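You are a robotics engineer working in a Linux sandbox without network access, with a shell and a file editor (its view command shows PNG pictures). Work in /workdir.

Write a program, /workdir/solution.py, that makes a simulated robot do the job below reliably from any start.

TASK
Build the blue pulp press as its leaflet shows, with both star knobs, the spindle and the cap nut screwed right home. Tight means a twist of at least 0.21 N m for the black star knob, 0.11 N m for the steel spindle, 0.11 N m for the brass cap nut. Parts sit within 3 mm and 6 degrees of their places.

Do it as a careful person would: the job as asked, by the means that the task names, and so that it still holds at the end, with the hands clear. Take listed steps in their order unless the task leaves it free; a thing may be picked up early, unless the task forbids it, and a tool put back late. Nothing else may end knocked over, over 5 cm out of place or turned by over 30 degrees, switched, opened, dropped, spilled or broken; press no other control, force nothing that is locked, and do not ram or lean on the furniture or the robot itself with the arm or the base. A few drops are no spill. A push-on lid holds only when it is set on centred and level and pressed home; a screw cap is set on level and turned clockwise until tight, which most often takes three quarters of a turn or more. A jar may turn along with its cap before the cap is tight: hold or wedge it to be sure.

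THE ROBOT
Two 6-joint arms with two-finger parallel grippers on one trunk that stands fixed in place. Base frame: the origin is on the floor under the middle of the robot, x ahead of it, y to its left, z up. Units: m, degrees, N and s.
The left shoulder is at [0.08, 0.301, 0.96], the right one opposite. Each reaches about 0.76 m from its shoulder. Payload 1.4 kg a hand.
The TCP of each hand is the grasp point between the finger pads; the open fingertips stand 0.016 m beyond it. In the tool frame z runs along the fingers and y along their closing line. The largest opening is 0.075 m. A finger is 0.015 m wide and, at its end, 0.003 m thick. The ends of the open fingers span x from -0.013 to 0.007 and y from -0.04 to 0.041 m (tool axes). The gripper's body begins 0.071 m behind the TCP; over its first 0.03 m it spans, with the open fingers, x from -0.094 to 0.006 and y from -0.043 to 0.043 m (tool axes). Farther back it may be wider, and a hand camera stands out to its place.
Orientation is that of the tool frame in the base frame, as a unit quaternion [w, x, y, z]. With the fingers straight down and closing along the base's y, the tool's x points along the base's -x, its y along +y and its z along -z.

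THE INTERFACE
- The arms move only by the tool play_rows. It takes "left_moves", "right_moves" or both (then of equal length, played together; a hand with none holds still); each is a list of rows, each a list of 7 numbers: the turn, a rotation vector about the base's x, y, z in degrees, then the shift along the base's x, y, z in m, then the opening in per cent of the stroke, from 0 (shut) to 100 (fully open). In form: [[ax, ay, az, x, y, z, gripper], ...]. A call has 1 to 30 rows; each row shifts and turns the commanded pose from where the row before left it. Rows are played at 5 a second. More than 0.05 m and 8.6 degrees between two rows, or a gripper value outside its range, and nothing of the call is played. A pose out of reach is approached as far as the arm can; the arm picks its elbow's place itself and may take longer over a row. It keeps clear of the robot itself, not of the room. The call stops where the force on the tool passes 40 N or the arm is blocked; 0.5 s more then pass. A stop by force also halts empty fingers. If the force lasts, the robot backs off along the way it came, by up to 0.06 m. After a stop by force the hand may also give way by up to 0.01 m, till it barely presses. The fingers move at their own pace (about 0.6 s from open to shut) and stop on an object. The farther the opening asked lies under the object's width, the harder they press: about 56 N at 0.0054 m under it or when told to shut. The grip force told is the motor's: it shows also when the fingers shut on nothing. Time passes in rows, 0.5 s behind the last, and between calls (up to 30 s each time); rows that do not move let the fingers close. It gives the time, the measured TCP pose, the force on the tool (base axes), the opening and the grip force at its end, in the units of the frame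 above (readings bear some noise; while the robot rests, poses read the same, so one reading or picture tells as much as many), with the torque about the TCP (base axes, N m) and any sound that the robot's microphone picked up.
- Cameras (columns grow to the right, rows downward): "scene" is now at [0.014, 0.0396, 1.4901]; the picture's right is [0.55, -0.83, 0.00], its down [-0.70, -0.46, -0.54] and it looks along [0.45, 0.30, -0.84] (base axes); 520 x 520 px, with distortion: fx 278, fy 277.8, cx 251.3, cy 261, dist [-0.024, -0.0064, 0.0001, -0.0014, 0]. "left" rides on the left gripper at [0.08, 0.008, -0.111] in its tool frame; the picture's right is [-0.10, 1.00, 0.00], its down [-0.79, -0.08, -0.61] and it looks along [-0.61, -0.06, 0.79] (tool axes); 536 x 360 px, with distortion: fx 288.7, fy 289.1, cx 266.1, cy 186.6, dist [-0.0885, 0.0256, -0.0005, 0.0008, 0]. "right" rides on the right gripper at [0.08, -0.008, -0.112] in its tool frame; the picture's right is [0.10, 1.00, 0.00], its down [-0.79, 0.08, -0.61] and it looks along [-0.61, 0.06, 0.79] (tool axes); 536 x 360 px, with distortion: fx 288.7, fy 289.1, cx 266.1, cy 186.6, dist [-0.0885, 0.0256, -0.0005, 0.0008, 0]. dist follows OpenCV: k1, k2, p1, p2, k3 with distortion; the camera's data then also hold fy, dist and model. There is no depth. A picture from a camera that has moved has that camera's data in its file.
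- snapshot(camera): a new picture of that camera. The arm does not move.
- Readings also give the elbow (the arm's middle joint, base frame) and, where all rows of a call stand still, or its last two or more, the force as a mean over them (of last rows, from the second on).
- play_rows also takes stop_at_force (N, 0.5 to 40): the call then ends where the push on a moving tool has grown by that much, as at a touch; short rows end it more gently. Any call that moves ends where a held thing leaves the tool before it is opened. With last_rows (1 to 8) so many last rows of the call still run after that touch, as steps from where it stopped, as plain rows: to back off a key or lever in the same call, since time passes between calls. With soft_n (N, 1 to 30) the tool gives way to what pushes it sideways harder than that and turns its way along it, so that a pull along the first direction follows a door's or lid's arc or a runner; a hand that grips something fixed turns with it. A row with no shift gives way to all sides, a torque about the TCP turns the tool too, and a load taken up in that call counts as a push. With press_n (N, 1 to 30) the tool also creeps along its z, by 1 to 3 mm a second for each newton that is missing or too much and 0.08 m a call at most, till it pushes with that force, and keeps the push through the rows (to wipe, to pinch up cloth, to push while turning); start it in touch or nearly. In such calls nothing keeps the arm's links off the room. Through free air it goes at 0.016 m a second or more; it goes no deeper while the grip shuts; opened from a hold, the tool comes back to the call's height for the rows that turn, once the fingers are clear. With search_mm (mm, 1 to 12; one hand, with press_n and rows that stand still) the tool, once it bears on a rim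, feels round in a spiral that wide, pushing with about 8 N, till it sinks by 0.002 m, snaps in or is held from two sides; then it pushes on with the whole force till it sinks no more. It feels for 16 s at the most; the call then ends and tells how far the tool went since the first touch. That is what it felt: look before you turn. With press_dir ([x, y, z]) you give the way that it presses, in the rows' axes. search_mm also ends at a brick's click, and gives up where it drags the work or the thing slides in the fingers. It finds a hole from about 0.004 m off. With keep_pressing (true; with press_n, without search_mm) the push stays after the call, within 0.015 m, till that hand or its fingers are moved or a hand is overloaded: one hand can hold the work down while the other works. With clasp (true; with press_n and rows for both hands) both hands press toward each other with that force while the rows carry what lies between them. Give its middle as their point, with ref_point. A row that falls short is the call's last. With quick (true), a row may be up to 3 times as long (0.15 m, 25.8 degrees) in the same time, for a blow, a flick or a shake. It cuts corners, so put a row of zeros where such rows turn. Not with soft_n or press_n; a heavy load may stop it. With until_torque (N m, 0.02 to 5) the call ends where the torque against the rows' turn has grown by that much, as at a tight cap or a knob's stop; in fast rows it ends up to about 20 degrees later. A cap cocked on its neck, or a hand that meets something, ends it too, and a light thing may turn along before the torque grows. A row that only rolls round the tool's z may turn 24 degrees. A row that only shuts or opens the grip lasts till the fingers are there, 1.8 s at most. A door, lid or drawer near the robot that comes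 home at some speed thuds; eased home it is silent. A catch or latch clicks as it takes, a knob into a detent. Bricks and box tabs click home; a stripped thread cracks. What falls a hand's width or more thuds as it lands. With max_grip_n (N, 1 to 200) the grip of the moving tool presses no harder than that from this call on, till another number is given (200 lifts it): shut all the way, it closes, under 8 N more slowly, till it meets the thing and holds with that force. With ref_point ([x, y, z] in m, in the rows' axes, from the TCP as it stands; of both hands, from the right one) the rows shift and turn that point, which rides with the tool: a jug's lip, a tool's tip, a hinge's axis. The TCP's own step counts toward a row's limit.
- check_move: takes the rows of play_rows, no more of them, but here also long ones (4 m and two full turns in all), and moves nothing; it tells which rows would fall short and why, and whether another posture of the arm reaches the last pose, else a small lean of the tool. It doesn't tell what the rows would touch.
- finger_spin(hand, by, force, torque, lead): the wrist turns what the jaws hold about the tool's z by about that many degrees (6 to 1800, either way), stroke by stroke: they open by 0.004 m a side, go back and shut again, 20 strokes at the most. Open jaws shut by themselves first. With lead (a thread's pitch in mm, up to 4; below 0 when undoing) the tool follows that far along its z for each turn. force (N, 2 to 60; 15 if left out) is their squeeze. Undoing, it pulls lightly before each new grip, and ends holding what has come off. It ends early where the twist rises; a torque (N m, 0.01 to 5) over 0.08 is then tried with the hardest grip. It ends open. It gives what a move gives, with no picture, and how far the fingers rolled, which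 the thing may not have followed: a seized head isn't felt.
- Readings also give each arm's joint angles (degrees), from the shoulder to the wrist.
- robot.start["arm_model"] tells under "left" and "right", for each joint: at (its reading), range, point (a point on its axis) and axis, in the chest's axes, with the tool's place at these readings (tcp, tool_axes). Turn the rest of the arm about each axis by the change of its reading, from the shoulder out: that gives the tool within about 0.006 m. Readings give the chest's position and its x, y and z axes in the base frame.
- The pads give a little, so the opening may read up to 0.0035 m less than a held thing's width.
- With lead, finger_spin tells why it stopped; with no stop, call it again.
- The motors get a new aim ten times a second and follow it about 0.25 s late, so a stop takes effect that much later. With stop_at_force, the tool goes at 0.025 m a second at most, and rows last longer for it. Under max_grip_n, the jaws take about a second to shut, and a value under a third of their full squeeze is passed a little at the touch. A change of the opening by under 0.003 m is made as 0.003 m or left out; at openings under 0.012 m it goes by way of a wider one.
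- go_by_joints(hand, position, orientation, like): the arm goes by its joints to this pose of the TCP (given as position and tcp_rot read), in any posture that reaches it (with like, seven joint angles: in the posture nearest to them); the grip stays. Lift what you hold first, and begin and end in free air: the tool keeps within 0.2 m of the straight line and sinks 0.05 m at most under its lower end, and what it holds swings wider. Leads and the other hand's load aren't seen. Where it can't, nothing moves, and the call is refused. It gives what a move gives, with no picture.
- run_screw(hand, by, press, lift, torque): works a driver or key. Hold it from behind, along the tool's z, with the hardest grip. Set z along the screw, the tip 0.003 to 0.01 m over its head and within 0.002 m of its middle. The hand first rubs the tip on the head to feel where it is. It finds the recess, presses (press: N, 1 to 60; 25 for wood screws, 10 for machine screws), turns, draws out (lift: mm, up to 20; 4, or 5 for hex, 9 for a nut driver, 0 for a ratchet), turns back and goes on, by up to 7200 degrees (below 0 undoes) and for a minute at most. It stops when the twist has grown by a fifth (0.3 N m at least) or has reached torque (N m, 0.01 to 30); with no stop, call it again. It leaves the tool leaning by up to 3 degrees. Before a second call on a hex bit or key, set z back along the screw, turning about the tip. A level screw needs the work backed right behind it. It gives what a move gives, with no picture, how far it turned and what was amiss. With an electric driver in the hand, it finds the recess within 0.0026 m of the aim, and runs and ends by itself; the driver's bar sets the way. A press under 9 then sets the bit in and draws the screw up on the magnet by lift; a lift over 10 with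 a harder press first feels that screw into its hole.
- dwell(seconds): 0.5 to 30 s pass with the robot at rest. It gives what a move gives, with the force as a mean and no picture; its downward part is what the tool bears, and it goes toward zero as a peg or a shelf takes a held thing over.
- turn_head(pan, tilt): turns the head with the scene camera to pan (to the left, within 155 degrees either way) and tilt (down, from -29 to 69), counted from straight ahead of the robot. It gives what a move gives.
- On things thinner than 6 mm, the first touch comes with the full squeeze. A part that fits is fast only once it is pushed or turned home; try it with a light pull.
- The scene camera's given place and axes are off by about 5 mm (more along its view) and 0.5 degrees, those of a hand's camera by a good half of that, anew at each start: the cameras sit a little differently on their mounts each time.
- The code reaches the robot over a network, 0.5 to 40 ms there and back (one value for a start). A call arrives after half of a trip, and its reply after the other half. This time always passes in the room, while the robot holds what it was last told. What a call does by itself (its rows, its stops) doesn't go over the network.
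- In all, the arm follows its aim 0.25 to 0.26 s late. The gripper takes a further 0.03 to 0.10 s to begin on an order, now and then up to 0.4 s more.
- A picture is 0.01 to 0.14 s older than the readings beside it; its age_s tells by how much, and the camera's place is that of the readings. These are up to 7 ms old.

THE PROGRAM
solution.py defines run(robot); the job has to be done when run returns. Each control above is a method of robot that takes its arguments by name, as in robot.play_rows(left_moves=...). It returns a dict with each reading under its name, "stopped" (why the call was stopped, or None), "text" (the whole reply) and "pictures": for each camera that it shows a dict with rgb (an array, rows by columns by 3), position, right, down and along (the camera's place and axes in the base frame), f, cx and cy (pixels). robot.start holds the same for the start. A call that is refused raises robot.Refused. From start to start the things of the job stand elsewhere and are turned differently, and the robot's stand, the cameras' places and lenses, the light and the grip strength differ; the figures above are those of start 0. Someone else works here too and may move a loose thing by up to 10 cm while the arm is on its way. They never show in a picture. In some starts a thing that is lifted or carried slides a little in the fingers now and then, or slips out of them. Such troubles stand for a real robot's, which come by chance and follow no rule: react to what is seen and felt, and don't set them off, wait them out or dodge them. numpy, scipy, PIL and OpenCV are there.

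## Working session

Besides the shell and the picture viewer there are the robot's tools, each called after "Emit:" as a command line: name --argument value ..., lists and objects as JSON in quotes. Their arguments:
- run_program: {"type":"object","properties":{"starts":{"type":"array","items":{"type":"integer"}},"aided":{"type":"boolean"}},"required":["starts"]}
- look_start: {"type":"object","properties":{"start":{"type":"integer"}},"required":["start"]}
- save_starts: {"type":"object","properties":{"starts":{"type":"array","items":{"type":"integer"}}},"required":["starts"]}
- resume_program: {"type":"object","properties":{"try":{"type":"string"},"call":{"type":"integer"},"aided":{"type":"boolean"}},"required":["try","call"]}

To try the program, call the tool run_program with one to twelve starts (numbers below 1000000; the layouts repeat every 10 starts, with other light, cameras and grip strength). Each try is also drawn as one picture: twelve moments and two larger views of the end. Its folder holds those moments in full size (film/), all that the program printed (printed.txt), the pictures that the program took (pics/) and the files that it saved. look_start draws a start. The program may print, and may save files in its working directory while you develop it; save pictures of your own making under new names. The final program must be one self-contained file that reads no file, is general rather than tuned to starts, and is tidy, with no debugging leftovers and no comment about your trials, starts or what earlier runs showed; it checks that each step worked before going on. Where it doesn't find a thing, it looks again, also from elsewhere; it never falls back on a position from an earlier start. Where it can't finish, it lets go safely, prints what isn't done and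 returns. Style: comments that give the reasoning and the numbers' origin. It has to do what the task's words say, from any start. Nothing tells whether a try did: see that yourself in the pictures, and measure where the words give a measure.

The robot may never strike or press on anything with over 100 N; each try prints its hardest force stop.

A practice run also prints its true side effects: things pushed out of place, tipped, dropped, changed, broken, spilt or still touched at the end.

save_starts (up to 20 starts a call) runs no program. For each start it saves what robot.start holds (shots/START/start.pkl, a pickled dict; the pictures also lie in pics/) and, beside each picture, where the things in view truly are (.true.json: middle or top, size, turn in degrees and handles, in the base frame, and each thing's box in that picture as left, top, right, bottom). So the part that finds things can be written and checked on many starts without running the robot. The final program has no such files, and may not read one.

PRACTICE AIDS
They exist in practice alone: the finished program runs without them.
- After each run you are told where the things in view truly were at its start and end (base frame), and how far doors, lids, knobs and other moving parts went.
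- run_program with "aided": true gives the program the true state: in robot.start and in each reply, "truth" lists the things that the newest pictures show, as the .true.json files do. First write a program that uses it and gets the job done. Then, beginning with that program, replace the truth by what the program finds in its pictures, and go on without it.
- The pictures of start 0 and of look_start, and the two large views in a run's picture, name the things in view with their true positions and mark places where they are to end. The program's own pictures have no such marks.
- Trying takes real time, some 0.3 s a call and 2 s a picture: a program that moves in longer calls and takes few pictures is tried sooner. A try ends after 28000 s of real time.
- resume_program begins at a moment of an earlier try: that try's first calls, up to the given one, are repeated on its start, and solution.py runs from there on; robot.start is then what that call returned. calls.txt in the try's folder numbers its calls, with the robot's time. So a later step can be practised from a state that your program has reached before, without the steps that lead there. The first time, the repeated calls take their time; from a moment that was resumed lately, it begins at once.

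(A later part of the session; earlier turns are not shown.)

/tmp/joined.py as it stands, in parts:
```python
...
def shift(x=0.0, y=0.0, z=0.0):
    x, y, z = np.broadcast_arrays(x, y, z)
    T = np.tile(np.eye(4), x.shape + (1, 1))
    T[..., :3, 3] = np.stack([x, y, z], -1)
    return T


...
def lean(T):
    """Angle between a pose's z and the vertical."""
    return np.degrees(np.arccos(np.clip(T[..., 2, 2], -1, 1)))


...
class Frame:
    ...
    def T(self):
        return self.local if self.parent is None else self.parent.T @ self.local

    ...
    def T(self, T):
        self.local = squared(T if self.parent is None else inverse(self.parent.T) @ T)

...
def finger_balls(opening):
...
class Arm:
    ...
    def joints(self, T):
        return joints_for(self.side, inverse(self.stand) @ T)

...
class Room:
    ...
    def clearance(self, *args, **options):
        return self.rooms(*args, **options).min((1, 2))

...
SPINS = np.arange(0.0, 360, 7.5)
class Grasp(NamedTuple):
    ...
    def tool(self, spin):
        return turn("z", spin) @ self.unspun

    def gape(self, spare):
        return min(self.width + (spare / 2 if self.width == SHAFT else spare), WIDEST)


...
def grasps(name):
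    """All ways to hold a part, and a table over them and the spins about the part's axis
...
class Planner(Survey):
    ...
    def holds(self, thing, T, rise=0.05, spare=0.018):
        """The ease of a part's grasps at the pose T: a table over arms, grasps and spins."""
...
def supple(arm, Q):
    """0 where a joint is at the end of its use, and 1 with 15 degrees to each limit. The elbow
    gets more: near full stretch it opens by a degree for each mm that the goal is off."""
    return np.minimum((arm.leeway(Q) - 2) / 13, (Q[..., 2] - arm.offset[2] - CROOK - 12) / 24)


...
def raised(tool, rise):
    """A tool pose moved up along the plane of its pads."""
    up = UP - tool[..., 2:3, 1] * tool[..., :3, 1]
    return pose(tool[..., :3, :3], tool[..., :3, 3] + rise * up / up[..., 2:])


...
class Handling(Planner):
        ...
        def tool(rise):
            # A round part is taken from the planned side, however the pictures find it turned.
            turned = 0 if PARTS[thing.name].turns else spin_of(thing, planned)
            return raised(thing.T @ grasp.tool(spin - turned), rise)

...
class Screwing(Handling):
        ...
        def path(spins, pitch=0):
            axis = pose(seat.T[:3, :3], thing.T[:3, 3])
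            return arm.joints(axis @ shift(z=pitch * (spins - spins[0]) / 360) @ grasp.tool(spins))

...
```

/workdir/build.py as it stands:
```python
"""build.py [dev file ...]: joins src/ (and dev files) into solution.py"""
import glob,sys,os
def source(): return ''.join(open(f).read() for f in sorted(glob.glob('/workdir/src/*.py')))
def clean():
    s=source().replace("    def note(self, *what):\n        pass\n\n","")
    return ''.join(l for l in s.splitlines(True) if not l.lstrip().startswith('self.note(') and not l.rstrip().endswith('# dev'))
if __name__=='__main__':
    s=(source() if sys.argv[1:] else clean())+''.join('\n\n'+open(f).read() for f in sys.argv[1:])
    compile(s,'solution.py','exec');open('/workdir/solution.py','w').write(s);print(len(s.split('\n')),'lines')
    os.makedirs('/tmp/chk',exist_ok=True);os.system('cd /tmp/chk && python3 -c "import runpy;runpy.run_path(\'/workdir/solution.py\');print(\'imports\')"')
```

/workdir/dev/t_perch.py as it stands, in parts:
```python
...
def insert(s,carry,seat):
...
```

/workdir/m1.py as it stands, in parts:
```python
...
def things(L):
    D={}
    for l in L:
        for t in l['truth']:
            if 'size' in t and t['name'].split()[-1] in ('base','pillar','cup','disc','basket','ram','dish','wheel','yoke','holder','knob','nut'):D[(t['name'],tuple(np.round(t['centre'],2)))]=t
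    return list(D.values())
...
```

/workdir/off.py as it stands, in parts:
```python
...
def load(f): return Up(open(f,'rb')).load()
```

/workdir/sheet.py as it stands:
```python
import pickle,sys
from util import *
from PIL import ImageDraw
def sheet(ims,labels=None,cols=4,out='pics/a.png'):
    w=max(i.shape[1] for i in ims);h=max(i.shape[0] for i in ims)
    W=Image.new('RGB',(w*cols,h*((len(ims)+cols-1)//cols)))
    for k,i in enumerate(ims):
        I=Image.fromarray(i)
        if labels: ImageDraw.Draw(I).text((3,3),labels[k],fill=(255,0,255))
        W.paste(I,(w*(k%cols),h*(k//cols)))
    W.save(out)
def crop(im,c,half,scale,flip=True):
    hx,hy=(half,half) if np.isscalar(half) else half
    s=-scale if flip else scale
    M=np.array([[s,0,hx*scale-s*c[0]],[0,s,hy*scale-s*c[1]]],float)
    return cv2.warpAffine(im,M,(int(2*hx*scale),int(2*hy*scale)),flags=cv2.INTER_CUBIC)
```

```bash
cd /workdir && cp old/solution_036.py solution.py; for d in $(ls -d runs/* | tail -7); do echo "=== $d"; grep -E "MISPL|ACCEPT|at seat|truth .*believed|mishap|\] set |checkpoint|done|Trace|Error|plan |grip" $d/dev.txt | cut -c1-250 | sed -E 's/(at seat #[0-9]+ [^ ]+ [^ ]+).*\[/\1 ... [/'; done
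```

```text
=== runs/038_start160
== checkpoint survey 82 t 203.4 wall 361 cpu 84 MB 384
[82] plan dish 0.83 0 0 112.50 112.50 True
[96] grip [-0.2  0.4  1.  -0.7 -0.5  1.2] 0.0052
[127] set dish [-0.51 -0.67  0.2 ] 0.30 0.72 0.82
== checkpoint dish 127 t 274.2 wall 446 cpu 89 MB 384
[127] plan disc 0.54 0 10 330.00 97.50 True
[135] mishap the disc is not where it was
   truth [([0.254, 0.382, 0.747], -42.0, 0)] believed [0.256, 0.386, 0.74]
[142] plan disc 0.47 0 15 90.00 82.50 True
[154] grip [-0.3 -0.2  0.1  0.4 -1.   1.6] 0.0571
MISPLACED disc 6 0 [-0.1 -0.1 -6.9  4.8 -0.2  9.9]
[179] set disc [ 2.55 -1.05  0.31] 1.38 -6.88 0.29
[179] mishap the disc is not seen in its place
[193] at seat #18 0.15 0.14 ... [-0.2  7.5 -6.9  6.6 -0.2  7.9]
   truth [([0.417, 0.381, 0.81], -93.0, 8)] [([0.389, 0.361, 0.828], -45.0, 0)] believed [0.42, 0.386, 0.804] 7.0 seat [0.412, 0.387, 0.79] True
[193] plan disc 0.23 0 45 52.50 82.50 False
[205] grip [ 0.   0.1 -0.1 -0.6 -0.5  1.5] 0.0568
[216] plan disc 0.45 0 10 60.00 82.50 True
[229] grip [-0.3  0.1  1.2  0.  -0.3  1.1] 0.0565
MISPLACED disc 0 7 [ 0.  -0.1 21.1  0.6  7.4 11.9]
[250] set disc [ 0.33  4.28 -0.61] 3.14 20.98 0.28
[250] mishap the disc is not seen in its place
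[263] at seat #28 0.22 0.22 ... [-4.1 13.1 20.3  2.3  7.2  7. ]
   truth [([0.413, 0.389, 0.81], -67.0, 14)] [([0.389, 0.361, 0.828], -45.0, 0)] believed [0.416, 0.394, 0.803] 14.0 seat [0.412, 0.387, 0.79] True
[263] plan disc 0.12 0 50 75.00 75.00 False
[273] grip [0.7 0.4 2.1 1.1 0.5 0.9] 0.0568
[279] mishap the left arm was hindered
[282] plan disc 0.40 0 50 75.00 75.00 False
[284] mishap the left arm was hindered
[287] plan disc 0.43 0 50 75.00 75.00 False
[296] plan disc 0.78 0 5 277.50 7.50 False
[311] grip [ 0.1  0.1 -1.2 -0.8 -0.2  0.3] 0.0571
Traceback (most recent call last):
=== runs/038_start161
== checkpoint survey 71 t 164.4 wall 322 cpu 74 MB 384
[71] plan dish 0.90 1 20 97.50 97.50 True
[90] grip [-0.1  0.1  0.1  0.5 -0.1 -0.3] 0.0050
[127] set dish [-0.58  0.39 -0.19] 0.15 0.20 0.84
== checkpoint dish 127 t 248.7 wall 423 cpu 81 MB 384
[127] plan disc 0.54 1 10 127.50 97.50 True
[149] grip [-0.3  0.4 -0.3 -0.7 -0.8 -2.3] 0.0570
MISPLACED disc 0 -7 [  0.2   0.1 -30.1  -0.2  -7.1   9. ]
[174] set disc [-0.05  0.92  1.87] 1.52 -29.93 0.30
[174] mishap the disc is not seen in its place
[186] at seat #15 0.20 0.18 ... [ 12.9   3.  -29.8  -0.2  -6.5   6.9]
   truth [([0.51, -0.129, 0.81], -112.0, 13)] [([0.481, -0.12, 0.828], -90.0, 0)] believed [0.508, -0.127, 0.806] 13.0 seat [0.508, -0.119, 0.792] True
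[186] plan disc 0.32 1 5 210.00 0.0000 False
[201] grip [-0.2  0.1 -0.6  0.3 -0.5  0.7] 0.0570
[206] mishap the right arm stopped in row 6 (right hand): the held thing left the tool; the commanded pose is now the measured one
   truth [([0.341, -0.062, 0.747], 147.0, 0)] believed [0.338, -0.062, 0.743]
[216] plan disc 0.42 1 10 0.0000 82.50 True
[228] grip [-0.1  0.2 -1.1 -1.3 -1.  -0. ] 0.0565
MISPLACED disc -7 0 [ 0.2  0.2 83.7 -7.6  0.6  8.6]
[248] set disc [ 1.16  0.97 -1.73] 1.41 83.79 0.35
[248] mishap the disc is not seen in its place
[259] at seat #26 0.34 0.34 ... [-11.1 -10.3  83.4  -7.6   0.9   7. ]
   truth [([0.501, -0.12, 0.809], 140.0, 13)] [([0.481, -0.12, 0.828], -90.0, 0)] believed [0.499, -0.119, 0.806] 14.0 seat [0.509, -0.12, 0.792] True
[259] plan disc 0.32 1 -10 0.0000 337.50 False
[272] grip [ 0.6 -0.5 -1.8  1.2  0.   1.2] 0.0565
[283] plan disc 0.40 1 15 105.00 82.50 True
[298] grip [-0.1  0.3 -0.  -0.  -0.  -0. ] 0.0570
MISPLACED disc 9 4 [ -0.3   0.1 -22.    8.2   4.    9.7]
[319] set disc [ 0.75 -1.45  1.78] 1.23 -21.91 0.24
[319] mishap the disc is not seen in its place
[333] at seat #36 0.15 0.16 ... [  4.   12.8 -23.1  10.8   4.8   7.8]
   truth [([0.521, -0.118, 0.81], 33.0, 14)] [([0.481, -0.12, 0.828], -90.0, 0)] believed [0.52, -0.116, 0.806] 13.0 seat [0.507, -0.12, 0.792] True
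[333] mishap no hand gets at the disc
[346] at seat #37 0.18 0.26 ... [  3.9  12.8 -23.9  10.9   4.7   7.5]
   truth [([0.521, -0.118, 0.81], 33.0, 14)] [([0.481, -0.12, 0.828], -90.0, 0)] believed [0.52, -0.116, 0.806] 13.0 seat [0.507, -0.12, 0.792] True
[346] mishap no hand gets at the disc
[355] at seat #38 0.21 0.29 ... [  4.   13.  -24.7  11.1   4.9   7.3]
   truth [([0.521, -0.118, 0.81], 33.0, 14)] [([0.481, -0.12, 0.828], -90.0, 0)] believed [0.52, -0.116, 0.806] 14.0 seat [0.507, -0.12, 0.792] True
Traceback (most recent call last):
=== runs/038_start163
== checkpoint survey 71 t 162.9 wall 318 cpu 73 MB 384
[71] plan dish 0.84 0 30 60.00 60.00 True
[79] mishap the dish is not where it was
   truth [([0.418, 0.208, 0.751], -163.0, 0)] believed [0.416, 0.213, 0.747]
[88] plan dish 0.45 1 40 187.50 187.50 True
[101] grip [ 0.8 -0.  -0.8  2.1  2.7  5.2] 0.0000
[101] mishap the fingers missed the dish
   truth [([0.417, 0.208, 0.751], -163.0, 0)] believed [0.414, 0.215, 0.747]
[112] plan dish 0.89 0 10 150.00 150.00 False
[125] grip [ 0.   0.2  0.5  0.5 -0.   1.3] 0.0053
[134] plan dish 0.84 1 30 127.50 127.50 True
[150] grip [-0.2 -0.   0.5  0.1  0.  -0.2] 0.0049
[179] set dish [-0.05 -0.68 -0.11] 0.16 -0.62 0.73
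== checkpoint dish 179 t 369.6 wall 513 cpu 105 MB 384
[179] plan disc 0.50 1 15 165.00 82.50 True
[197] grip [-0.1 -0.  -0.  -0.5 -0.4 -0.2] 0.0564
MISPLACED disc 5 5 [ -0.   -0.2 -82.7   5.3   5.1  10.6]
[216] set disc [ 2.37  2.01 -1.38] 1.11 -82.88 0.26
[216] mishap the disc is not seen in its place
[226] at seat #24 0.18 0.18 ... [ -7.1   0.5 -83.    5.1   5.1   7.5]
   truth [([0.516, -0.064, 0.81], -88.0, 7)] [([0.48, -0.07, 0.828], -90.0, 0)] believed [0.519, -0.057, 0.807] 7.0 seat [0.514, -0.063, 0.792] True
[226] plan disc 0.29 1 40 217.50 0.0000 False
[242] grip [ 0.4  0.1  3.2  0.5 -0.4  2.5] 0.0571
[252] plan disc 0.42 1 15 240.00 97.50 True
[265] grip [ 0.1 -0.2 -0.1  0.6  0.6  1.8] 0.0568
MISPLACED disc -5 5 [   0.4   -0.1 -142.5   -4.4    6.5   11.2]
[285] set disc [ 0.12 -0.34 -1.98] 0.29 -142.44 0.33
[285] mishap the disc is not seen in its place
[296] at seat #34 0.13 0.13 ... [   5.1  -16.5 -141.4   -3.7    5.5    7.1]
   truth [([0.506, -0.063, 0.81], -145.0, 13)] [([0.481, -0.07, 0.828], -90.0, 0)] believed [0.509, -0.056, 0.806] 13.0 seat [0.514, -0.062, 0.792] True
[296] plan disc 0.23 0 10 172.50 262.50 False
[312] grip [ 0.1  0.8  2.7 -1.6  1.7 -0. ] 0.0568
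[326] plan disc 0.42 1 15 352.50 90.00 True
[340] grip [-0.1  0.   0.6 -0.   0.   0.3] 0.0568
MISPLACED disc 3 -9 [-0.1 -0.6 96.9  3.7 -8.5 12.4]
[363] set disc [0.84 1.72 1.12] 1.47 96.84 0.19
[363] mishap the disc is not seen in its place
[373] at seat #44 0.12 0.12 ... [  5.8 -14.4  95.3   3.   -7.2   7. ]
   truth [([0.512, -0.08, 0.81], 97.0, 14)] [([0.481, -0.07, 0.828], -90.0, 0)] believed [0.516, -0.073, 0.806] 14.0 seat [0.514, -0.064, 0.792] True
[373] plan disc 0.28 1 5 90.00 0.0000 False
[385] grip [-0.   0.2 -0.2 -0.2  0.5  1.5] 0.0571
[395] plan disc 0.85 1 -5 217.50 127.50 False
[407] grip [ 0.1 -0.2  0.6  0.2  1.3  1.7] 0.0568
[409] mishap the right arm stopped in row 8 (right hand): the held thing left the tool; the commanded pose is now the measured one
   truth [([0.386, 0.032, 0.747], 0.0, 0)] believed [0.387, 0.037, 0.743]
Traceback (most recent call last):
=== runs/038_start164
== checkpoint survey 73 t 169.7 wall 333 cpu 76 MB 384
[73] plan cup 0.87 0 45 60.00 90.00 True
[90] grip [ 0.5 -0.2 -0.9 -0.2  0.1  1.3] 0.0449
MISPLACED cup 7 0 [-0.1  0.2 30.7  6.7 -0.6  8.3]
[110] set cup [ 1.24 -0.74  0.92] 1.40 30.67 0.39
ACCEPTED [([0.433, -0.02, 0.771], -153.0, 12)]
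[110] mishap again
[110] plan cup 0.93 1 40 60.00 90.00 True
[125] grip [-0.2  0.1 -0.   0.4  0.2  0.7] 0.0449
MISPLACED cup 0 -7 [ 0.1 -0.3 29.9  1.1 -6.5  7.4]
[146] set cup [ 1.71 -4.86  2.84] 8.03 29.86 0.78
[146] mishap the cup sits askew
[146] plan cup 0.96 0 35 60.00 90.00 True
[158] grip [ 0.2 -0.  -0.7 -0.8 -0.   1.6] 0.0449
[200] set cup [0.33 0.72 0.43] 0.20 30.84 0.79
== checkpoint cup 200 t 350.9 wall 538 cpu 93 MB 414
[200] plan dish 0.87 0 25 52.50 52.50 True
[207] mishap the dish is not where it was
   truth [([0.411, 0.255, 0.751], -7.0, 0)] believed [0.424, 0.253, 0.745]
[214] plan dish 0.75 0 30 60.00 60.00 True
[227] grip [-0.1 -0.  -0.1  0.7  0.2  1.6] 0.0051
MISPLACED dish 7 0 [ 0.1 -0.1 -0.1  7.3 -0.2 10.3]
[247] set dish [-0.83 -0.06 -0.14] 0.30 0.46 0.81
ACCEPTED [([0.495, -0.02, 0.803], -90.0, 0)]
== checkpoint dish 247 t 427.7 wall 602 cpu 99 MB 414
=== runs/038_start165
== checkpoint survey 71 t 167.9 wall 328 cpu 74 MB 384
[71] plan cup 0.99 0 35 112.50 90.00 True
[85] grip [ 0.1  0.4 -0.2  0.1  0.   0.1] 0.0448
MISPLACED cup -6 4 [ -0.1  -0.1 -22.2  -5.1   3.1   7.7]
[108] set cup [-2.83  1.68  2.55] 6.43 -22.12 0.79
[108] mishap the cup sits askew
[109] plan cup 0.92 1 40 112.50 90.00 True
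[126] grip [-0.9  0.   1.8  0.5  0.3  1. ] 0.0448
[152] set cup [0.55 0.19 0.22] 0.22 -24.17 0.90
== checkpoint cup 152 t 288.5 wall 468 cpu 85 MB 396
[152] plan dish 0.64 1 45 52.50 52.50 True
[171] grip [-0.  -0.8  0.3  0.9 -0.9  2.1] 0.0049
MISPLACED dish 0 6 [ 0.1 -0.2 -0.7  0.5  5.4 11.8]
[192] set dish [-0.39 -0.49 -0.19] 0.16 -0.46 0.78
ACCEPTED [([0.495, -0.02, 0.803], -91.0, 0)]
[192] mishap again
[193] plan dish 0.73 1 25 97.50 97.50 True
[215] grip [ 0.5 -0.2 -0.3  1.4  1.   2.8] 0.0053
MISPLACED dish -6 0 [-0.6  0.1  1.  -6.5 -0.5  8. ]
[236] set dish [-2.76 -0.07  1.88] 4.82 -1.18 0.41
[236] mishap the dish sits askew
[236] plan dish 0.77 1 40 97.50 97.50 True
[253] grip [ 0.3 -0.1 -0.1  0.9  0.   1.9] 0.0049
[283] set dish [-0.53 -0.7  -0.15] 0.29 -0.15 0.73
== checkpoint dish 283 t 473.7 wall 636 cpu 98 MB 396
=== runs/038_start166
== checkpoint survey 69 t 163.4 wall 308 cpu 77 MB 384
[69] plan dish 0.84 0 5 120.00 120.00 True
[81] grip [-0.  -0.   0.2  0.4 -0.3  1.1] 0.0052
[114] set dish [ 0.39 -0.18 -0.29] 0.24 0.27 0.77
== checkpoint dish 114 t 238.8 wall 403 cpu 85 MB 384
[114] plan disc 0.54 0 10 22.50 90.00 True
[129] grip [ 0.3  0.3 -0.2  0.3 -0.   1.5] 0.0569
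[174] set disc [ 0.11 -0.31 -0.02] 0.61 67.56 0.89
== checkpoint disc 174 t 318.0 wall 503 cpu 92 MB 384
[174] plan basket 1.00 0 25 30.00 15.00 True
[190] grip [-0.   0.3 -0.1 -0.9 -0.5  1.6] 0.0675
MISPLACED basket 6 0 [ -0.1  -0.1 -15.    5.6  -0.6  16.4]
[213] set basket [ 1.05  0.06 -0.74] 0.38 -15.69 0.75
ACCEPTED [([0.512, 0.13, 0.826], -104.0, 0)]
[213] mishap again
[213] plan basket 0.89 0 25 30.00 15.00 True
[225] grip [-0.   0.2  0.1 -0.2 -0.4  1.7] 0.0673
MISPLACED basket 0 8 [  0.1   0.1 -15.   -0.3   8.6  15.3]
[244] set basket [ 0.03 -0.18 -0.28] 0.46 -14.94 0.73
ACCEPTED [([0.512, 0.129, 0.826], -110.0, 0)]
== checkpoint basket 244 t 424.8 wall 611 cpu 103 MB 384
[244] plan ram 1.00 0 25 90.00 52.50 True
[262] grip [-0.3 -0.   0.4  0.6 -0.   0.5] 0.0209
MISPLACED ram -6 0 [ -0.2   0.2 -37.9  -6.3  -0.7  46.8]
[286] set ram [ 1.32 -0.37 -0.14] 1.28 -37.90 0.73
ACCEPTED [([0.511, 0.129, 0.84], 137.0, 0)]
== checkpoint ram 286 t 488.9 wall 670 cpu 108 MB 442
=== runs/038_start167
== checkpoint survey 74 t 170.1 wall 326 cpu 75 MB 384
[74] plan dish 0.87 0 20 90.00 90.00 True
[88] grip [ 0.1 -0.1 -0.4 -0.   0.1  1.3] 0.0048
[116] set dish [-0.31  0.38 -0.03] 0.34 1.31 0.78
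== checkpoint dish 116 t 238.3 wall 409 cpu 83 MB 384
[116] plan disc 0.47 0 15 105.00 75.00 True
[131] grip [-0.3  0.2  0.8 -0.7 -0.5  1.6] 0.0568
[161] set disc [-0.84  0.68  0.02] 0.76 -30.58 0.84
== checkpoint disc 161 t 302.7 wall 485 cpu 88 MB 384
[161] plan basket 0.95 0 25 15.00 45.00 True
[176] grip [ 0.1  0.  -0.5  0.5 -0.6  1.7] 0.0673
MISPLACED basket -6 -3 [ 0.2 -0.2 30.7 -5.7 -1.5 14.4]
[198] set basket [-1.29 -0.21 -0.6 ] 0.94 30.68 0.72
ACCEPTED [([0.509, 0.03, 0.826], -134.0, 0)]
== checkpoint basket 198 t 358.9 wall 541 cpu 93 MB 384
[198] plan ram 1.00 0 30 105.00 22.50 True
[207] mishap the ram is not where it was
   truth [([0.419, 0.327, 0.77], 80.0, 0)] believed [0.423, 0.33, 0.763]
[216] plan ram 0.92 0 30 22.50 22.50 True
[226] grip [-0.2  0.  -0.2  0.  -0.9  0.9] 0.0210
MISPLACED ram 6 0 [-0.2 -0.2  0.1  7.3 -0.6 47.5]
[245] set ram [-0.71 -0.63  0.18] 0.50 0.0907 0.83
ACCEPTED [([0.508, 0.03, 0.84], 13.0, 0)]
[245] mishap again
[245] plan ram 0.86 1 45 75.00 75.00 True
[263] grip [ 0.3  0.2 -0.5 -0.   0.2  0.9] 0.0210
MISPLACED ram 0 -6 [ 0.1 -0.   0.8 -0.6 -4.7 49.4]
[282] set ram [0.46 0.43 0.51] 0.74 0.81 0.84
ACCEPTED [([0.51, 0.031, 0.84], 10.0, 0)]
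== checkpoint ram 282 t 484.2 wall 652 cpu 104 MB 446
```

```bash
cd /workdir && for n in 160 161 163; do grep -A30 Traceback runs/038_start$n/dev.txt | grep -v "^ " | head -3; done
echo; grep -hE "\] set (cup|dish|disc|basket|ram) " runs/02[6-9]_start*/dev.txt runs/03[0-2]_start*/dev.txt 2>/dev/null | awk '{a[$3]=a[$3]" "$NF} END{for(k in a)print k":"a[k]}' | python3 -c "
import sys
for l in sys.stdin:
    k,v=l.split(':');v=sorted(map(float,v.split()));print(k,len(v),v[:7],v[len(v)//2])"
grep -h "at seat" runs/038_start16[013]/dev.txt | python3 -c "
import sys
for l in sys.stdin:
    v=list(map(float,l.split('[')[1].split()[4:]));print(v[:2],max(v[2:]),sorted(v[2:])[-4:])"
sed -n '/plan disc 0.12/,/plan disc 0.78/p' runs/038_start160/dev.txt | cut -c1-250
cat > /tmp/t2.py <<'E'
import sys;sys.path.insert(0,'/workdir')
from off import *
D=load('/workdir/runs/038_start160/calls.pkl')
for i,(n,k,r) in enumerate(D['calls']):
    if 'leant' in r.get('text',''):print(i+1,[l for l in r['text'].split('\n') if 'leant' in l or 'elbow' in l or 'left_pos' in l or 'force' in l])
E
python3 /tmp/t2.py
```

```text
Traceback (most recent call last):
<run_path>.Mishap: the disc could not be fitted

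Traceback (most recent call last):
<run_path>.Mishap: the disc could not be fitted

Traceback (most recent call last):
<run_path>.Mishap: the disc could not be fitted


basket 38 [0.6, 0.6, 0.64, 0.64, 0.65, 0.66, 0.67] 0.7
dish 38 [0.67, 0.69, 0.72, 0.73, 0.73, 0.74, 0.74] 0.78
ram 38 [0.59, 0.59, 0.61, 0.61, 0.61, 0.62, 0.63] 0.71
cup 40 [0.68, 0.74, 0.75, 0.76, 0.77, 0.77, 0.77] 0.81
disc 37 [0.82, 0.84, 0.85, 0.85, 0.85, 0.86, 0.86] 0.89
[0.15, 0.14] 0.7 [0.7, 0.7, 0.7, 0.7]
[0.22, 0.22] 0.73 [0.73, 0.73, 0.73, 0.73]
[0.2, 0.18] 0.7 [0.7, 0.7, 0.7, 0.7]
[0.34, 0.34] 0.76 [0.75, 0.76, 0.76, 0.76]
[0.15, 0.16] 0.71 [0.7, 0.7, 0.7, 0.71]
[0.18, 0.26] 0.72 [0.71, 0.71, 0.72, 0.72]
[0.21, 0.29] 0.74 [0.74, 0.74, 0.74, 0.74]
[0.18, 0.18] 0.74 [0.73, 0.73, 0.73, 0.74]
[0.13, 0.13] 0.76 [0.76, 0.76, 0.76, 0.76]
[0.12, 0.12] 0.76 [0.75, 0.75, 0.76, 0.76]
[263] plan disc 0.12 0 50 75.00 75.00 False
[267] eye #29 0.88 0.98
   true [([0.413, 0.389, 0.81], -67.0, 14)]
[269] eye #30 0.91 0.98
   true [([0.413, 0.389, 0.81], -67.0, 14)]
   trim [[-0.8,0.1,0.7]] rot [ 0.1 -0.  -0.2]
   trim [[-0.6,-0.7,-0.5]] rot [-0.2 -0.2  0.2]
[273] grip [0.7 0.4 2.1 1.1 0.5 0.9] 0.0568
[275] hold #31 0.85 0.82 0.73 [ 0.   0.4 -0.   0.5  0.2 -0.7] inhand [1.9 0.2 7.4] 50.50
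   ! play_rows None [] None [([0.01, 0.04, 0.01], [-0.8, 0.3, 2.1])]
[279] mishap the left arm was hindered
[282] hold #32 0.91 0.88 0.79 [ 0.  -0.6 -0.  -1.  -0.1  1.1] inhand [1.  0.1 8.4] 49.90
[282] staging -1 0.25 0.48
[282] plan disc 0.40 0 50 75.00 75.00 False
   ! play_rows None [] None [([0.03, 0.04, 0.01], [0.7, -1.0, 1.8])]
[284] mishap the left arm was hindered
[287] hold #33 0.86 0.83 0.74 [-0.   0.1  0.   0.4  0.1 -0.7] inhand [1.4 0.3 7.8] 50.00
[287] staging -1 0.26 0.42
[287] plan disc 0.43 0 50 75.00 75.00 False
   trim [[-1.0,0.6,-4.6 -0.7,0.5,-4.5 -0.1,0.3,-1.8]] rot [ 0.4  1.  -0.2]
[296] staging 0.31 0.33 0.39
[296] plan disc 0.78 0 5 277.50 7.50 False
```

```bash
cd /workdir && cat > /tmp/t3.py <<'E'
import sys;sys.path.insert(0,'/workdir')
from off import *
d='/workdir/runs/038_start161/'
s=load(d+'my/at127.pkl');D=load(d+'my/036.pkl');s.things=D['things'];s.arms=D['arms'];s.base=s.things[0];t=D['subjects'][0]
print(t.name,t.parent is s.base,lean(t.T))
for rise,spare in ((.039,.008),(.039,.005),(.039,.003),(.02,.008)):
    H=s.holds(t,t.T,rise,spare);print(rise,spare,H.max(),(H>0).sum())
found,good=grasps('disc')
for arm in s.arms:
  for k in range(36,48,1):
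    g=found[k];tools=t.T@g.tool(SPINS);ok=(good[k]>0)&(lean(tools)>105)
    Q=arm.joints(np.array([tools,raised(tools,.02),raised(tools,.039),shift(z=.039)@tools]))
    sup=supple(arm,Q).min(0);ok&=sup>0
    if not ok.any():continue
    room=np.array([s.clearance(arm,q[ok],finger_balls(g.gape(.008)),[t],alone=True) for q in Q])*1e3
    j=room.min(0).argmax();print(arm.name,k*5-180,SPINS[ok][j],room[:,j],sup[ok][j].round(2))
E
python3 /tmp/t3.py; python3 - <<'E'
import cv2,numpy as np
d='/workdir/runs/'
a=[cv2.resize(cv2.imread(d+f),None,fx=.6,fy=.6,interpolation=cv2.INTER_AREA) for f in('038_start161/my/036_0.jpg','038_start161/my/036_1.jpg','038_start160/my/028_0.jpg','038_start160/my/028_1.jpg')]
cv2.imwrite('/tmp/a.png',np.vstack([np.hstack(a[:2]),np.hstack(a[2:])]))
E
```

```text
disc True 13.35121552258719
0.039 0.008 0.0 0
0.039 0.005 0.05608611915483821 3
0.039 0.003 0.04446018286017664 7
0.02 0.008 0.0 0
left 50 52.5 [-0.81  1.24  3.14  3.74] 0.26
left 55 90.0 [-3.02  2.15  2.57  1.71] 1.01
right 15 127.5 [-2.28  9.48 13.54 16.03] 0.02
right 20 120.0 [-0.75  6.08  4.38  8.46] 0.92
right 25 120.0 [-0.23  2.95  0.81  5.58] 1.47
right 30 112.5 [-0.89  6.59  4.8   8.82] 1.84
right 35 120.0 [ 0.81  2.18 -0.32  4.82] 2.29
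right 40 120.0 [0.86 1.99 0.91 5.49] 2.62
right 45 112.5 [-0.58  5.22  5.87  9.64] 2.84
right 50 120.0 [0.84 1.75 0.1  5.02] 3.21
right 55 120.0 [ 0.73 -0.1   1.05  6.14] 3.47
```

View /tmp/a.png

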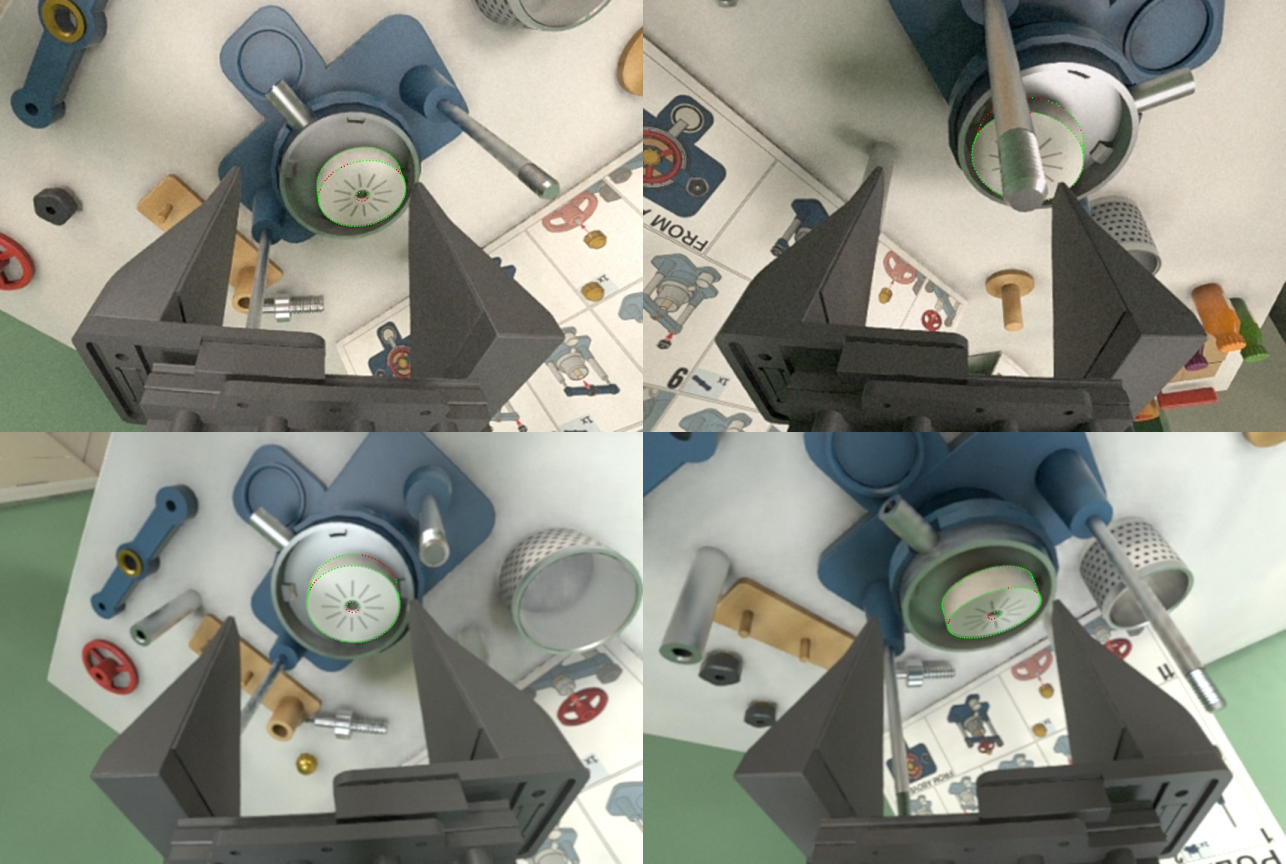

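```bash
cd /workdir && cat > /tmp/t2.py <<'E'
import sys;sys.path.insert(0,'/workdir')
from off import *
D=load('/workdir/runs/038_start160/calls.pkl')
for i,(n,k,r) in enumerate(D['calls']):
    if 'out of reach' in r.get('text',''):
        print(i+1,len(k['left_moves']),[l for l in r['text'].split('\n') if 'reach' in l or 'left_elbow' in l or 'left_pos' in l or 'left_joint' in l])
        print('   before',[c[2].get('left_joint angles') for c in D['calls'][i-3:i]])
        print(np.array(k['left_moves'])[:,:6]*[1,1,1,1e3,1e3,1e3])
E
python3 /tmp/t2.py; grep -n "def joints_for" -A48 src/30_kinematics.py; grep -n "def leeway" -B12 -A22 src/30_kinematics.py
```

```text
278 13 ['left_position: [0.2292, 0.342, 0.7899]', 'left_joint angles: [18.9, 3.0, 0.0, 160.0, 22.6, 138.2, 96.4]', 'left_elbow: [0.092, 0.289, 1.224]', "left hand out of reach, approached as far as the arm can: row 2 (row 2: the arm would meet the robot's body; short by 0.005 m and 0.0 degrees)"]
   before [None, [4.5, 0.3, 0.0, 133.8, 32.4, 124.9, 58.1], [19.1, 2.1, 0.0, 160.0, 23.2, 138.2, 96.4]]
[[-1.18  0.73 -0.23  3.38 -2.76 -2.37]
 [ 0.32  0.91  0.   -6.93  2.41 -4.56]
 [ 0.94 -1.37  0.66  2.51  2.51 -2.19]
 [ 0.07 -0.17  0.03  0.71  0.08 -4.95]
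 [ 0.07 -0.17 -0.64  1.17 -1.89 -4.94]
 [ 0.07 -0.17  0.    0.7  -0.01 -4.95]
 [ 0.06 -0.15  0.    0.61 -0.01 -4.35]
 [ 0.05 -0.11  0.    0.44 -0.   -3.12]
 [ 0.03 -0.07  0.    0.23  0.01 -1.87]
 [ 0.01 -0.02  0.    0.07  0.01 -0.62]
 [ 0.    0.    0.    0.    0.    0.  ]
 [ 0.    0.    0.    0.    0.    0.  ]
 [ 0.    0.    0.    0.    0.    0.  ]]
283 11 ['left_position: [0.2303, 0.3422, 0.8195]', 'left_joint angles: [18.8, -5.9, 0.0, 157.2, 34.1, 138.2, 96.4]', 'left_elbow: [0.0531, 0.302, 1.2231]', "left hand out of reach, approached as far as the arm can: row 4 (row 4: the arm would meet the robot's body; short by 0.008 m and 1.0 degrees)"]
   before [[19.1, 3.0, 0.0, 160.0, 22.7, 138.2, 96.5], [19.0, -8.9, 0.0, 155.9, 38.5, 138.2, 96.3], None]
[[  0.7    1.89   0.06  -9.4    4.07 -10.56]
 [ -0.03  -0.07   0.     0.74  -0.26  -4.51]
 [ -0.29  -1.16   0.93   2.01  -0.6   -7.58]
 [  1.06  -0.62  -0.05   1.91   2.51  -6.69]
 [ -0.02  -0.22   0.06   0.29   0.03  -7.44]
 [ -0.01  -0.15   0.04  -0.02   0.09  -5.1 ]
 [ -0.01  -0.09   0.02  -0.09   0.08  -2.94]
 [ -0.    -0.03   0.01  -0.04   0.03  -0.97]
 [  0.     0.     0.     0.     0.     0.  ]
 [  0.     0.     0.     0.     0.     0.  ]
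 [  0.     0.     0.     0.     0.     0.  ]]
49:def joints_for(side, T):
50-    """Joint angles for a tool pose, elbow up. Out of reach, the arm comes out straight."""
51-    x, z = T[..., :3, 0], T[..., :3, 2]
52-    wrist = (T @ inverse(TOOL))[..., :3, 3] - shoulder(side)
53-    swing = turn("z", bearing(wrist))
54-    out, across = swing[..., :3, 0], swing[..., :3, 1]
55-    pitch = np.arctan2((z * out).sum(-1), z[..., 2]) % (2 * np.pi)
56-    a = norm(wrist[..., :2]) - 0.02 - WRIST * np.sin(pitch)
57-    b = wrist[..., 2] - WRIST * np.cos(pitch)
58-    bend = np.arccos(np.clip((a * a + b * b - UPPER_ARM ** 2 - FOREARM ** 2)
59-                             / (2 * UPPER_ARM * FOREARM), -1, 1))
60-    lift = np.arctan2(a, b) - np.arctan2(FOREARM * np.sin(bend),
61-                                         UPPER_ARM + FOREARM * np.cos(bend))
62-    yaw = np.arccos(np.clip(-side * (z * across).sum(-1), -1, 1))
63-    x0 = (swing @ turn("y", np.degrees(pitch)))[..., :3, 0]
64-    roll = -side * np.arctan2((np.cross(x0, x) * z).sum(-1), (x0 * x).sum(-1))
65-    lift, bend, pitch, yaw, roll = np.degrees([lift, bend, pitch, yaw, roll])
66-    return np.stack([-side * bearing(wrist), lift, bend + CROOK,
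67-                     pitch - lift - bend - CROOK, yaw, roll], -1)
68-
69-
70-def attainable(q):
71-    """The nearest angles that the robot is sure to accept as an aim."""
72-    return np.clip(q, np.maximum(LOWEST + 0.5, [-180, -180, CROOK + 6, -180, -180, -180]),
73-                   HIGHEST - 0.5)
74-
75-
76-def leeway(q):
77-    """Degrees to the nearest joint limit. An elbow within 10 degrees of straight counts as
78-    one, for there the robot's own solution strays, and so does a wrist near gimbal lock."""
79-    low = np.maximum(LOWEST, [-180, -180, CROOK + 10, -180, 15, -180])
80-    high = np.minimum(HIGHEST, [180, 180, 180, 180, 165, 180])
81-    return np.minimum(q - low, high - q).min(-1)
82-
83-
84-# The hand in its tool frame, in mm, measured in pictures. A finger is a wedge; its sections
85-# are (z, back edge's x, thickness), and its front face lies at x = 7.
86-FINGER = [(16, -6, 3), (-12, -30, 7.5), (-54, -67, 25), (-70, -80, 25)]
87-# The left hand's finger outlines as its camera sees them, y counted from each pad's face.
88-FINGER_OUTLINES = {
89-    -1: [(-38, -1.1, -22.4), (-5.6, 0.6, 13.9), (5.7, 0, 16.3), (7.1, -2.2, 15.7),
90-         (7.1, -7.1, -11.6), (6.9, -24.8, -53.4), (7, -24.7, -61)],
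91-    1: [(-29.8, 1, -13.6), (-5.9, 0.2, 14.9), (5.5, 0.6, 17.1), (6.8, 2.9, 16.5),
92-        (7.2, 7.6, -11.7), (6.5, 24, -49.2), (4.7, 25.3, -66)]}
93-
94-
95-def hand_shape(opening):
96-    """Fingers and rail, for what they hide."""
97-    solids = [Prism(-90, -66, box(-94, 8, -50, 50), seen="")]
64-    roll = -side * np.arctan2((np.cross(x0, x) * z).sum(-1), (x0 * x).sum(-1))
65-    lift, bend, pitch, yaw, roll = np.degrees([lift, bend, pitch, yaw, roll])
66-    return np.stack([-side * bearing(wrist), lift, bend + CROOK,
67-                     pitch - lift - bend - CROOK, yaw, roll], -1)
68-
69-
70-def attainable(q):
71-    """The nearest angles that the robot is sure to accept as an aim."""
72-    return np.clip(q, np.maximum(LOWEST + 0.5, [-180, -180, CROOK + 6, -180, -180, -180]),
73-                   HIGHEST - 0.5)
74-
75-
76:def leeway(q):
77-    """Degrees to the nearest joint limit. An elbow within 10 degrees of straight counts as
78-    one, for there the robot's own solution strays, and so does a wrist near gimbal lock."""
79-    low = np.maximum(LOWEST, [-180, -180, CROOK + 10, -180, 15, -180])
80-    high = np.minimum(HIGHEST, [180, 180, 180, 180, 165, 180])
81-    return np.minimum(q - low, high - q).min(-1)
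82-
83-
84-# The hand in its tool frame, in mm, measured in pictures. A finger is a wedge; its sections
85-# are (z, back edge's x, thickness), and its front face lies at x = 7.
86-FINGER = [(16, -6, 3), (-12, -30, 7.5), (-54, -67, 25), (-70, -80, 25)]
87-# The left hand's finger outlines as its camera sees them, y counted from each pad's face.
88-FINGER_OUTLINES = {
89-    -1: [(-38, -1.1, -22.4), (-5.6, 0.6, 13.9), (5.7, 0, 16.3), (7.1, -2.2, 15.7),
90-         (7.1, -7.1, -11.6), (6.9, -24.8, -53.4), (7, -24.7, -61)],
91-    1: [(-29.8, 1, -13.6), (-5.9, 0.2, 14.9), (5.5, 0.6, 17.1), (6.8, 2.9, 16.5),
92-        (7.2, 7.6, -11.7), (6.5, 24, -49.2), (4.7, 25.3, -66)]}
93-
94-
95-def hand_shape(opening):
96-    """Fingers and rail, for what they hide."""
97-    solids = [Prism(-90, -66, box(-94, 8, -50, 50), seen="")]
98-    for sign in (-1, 1):
```

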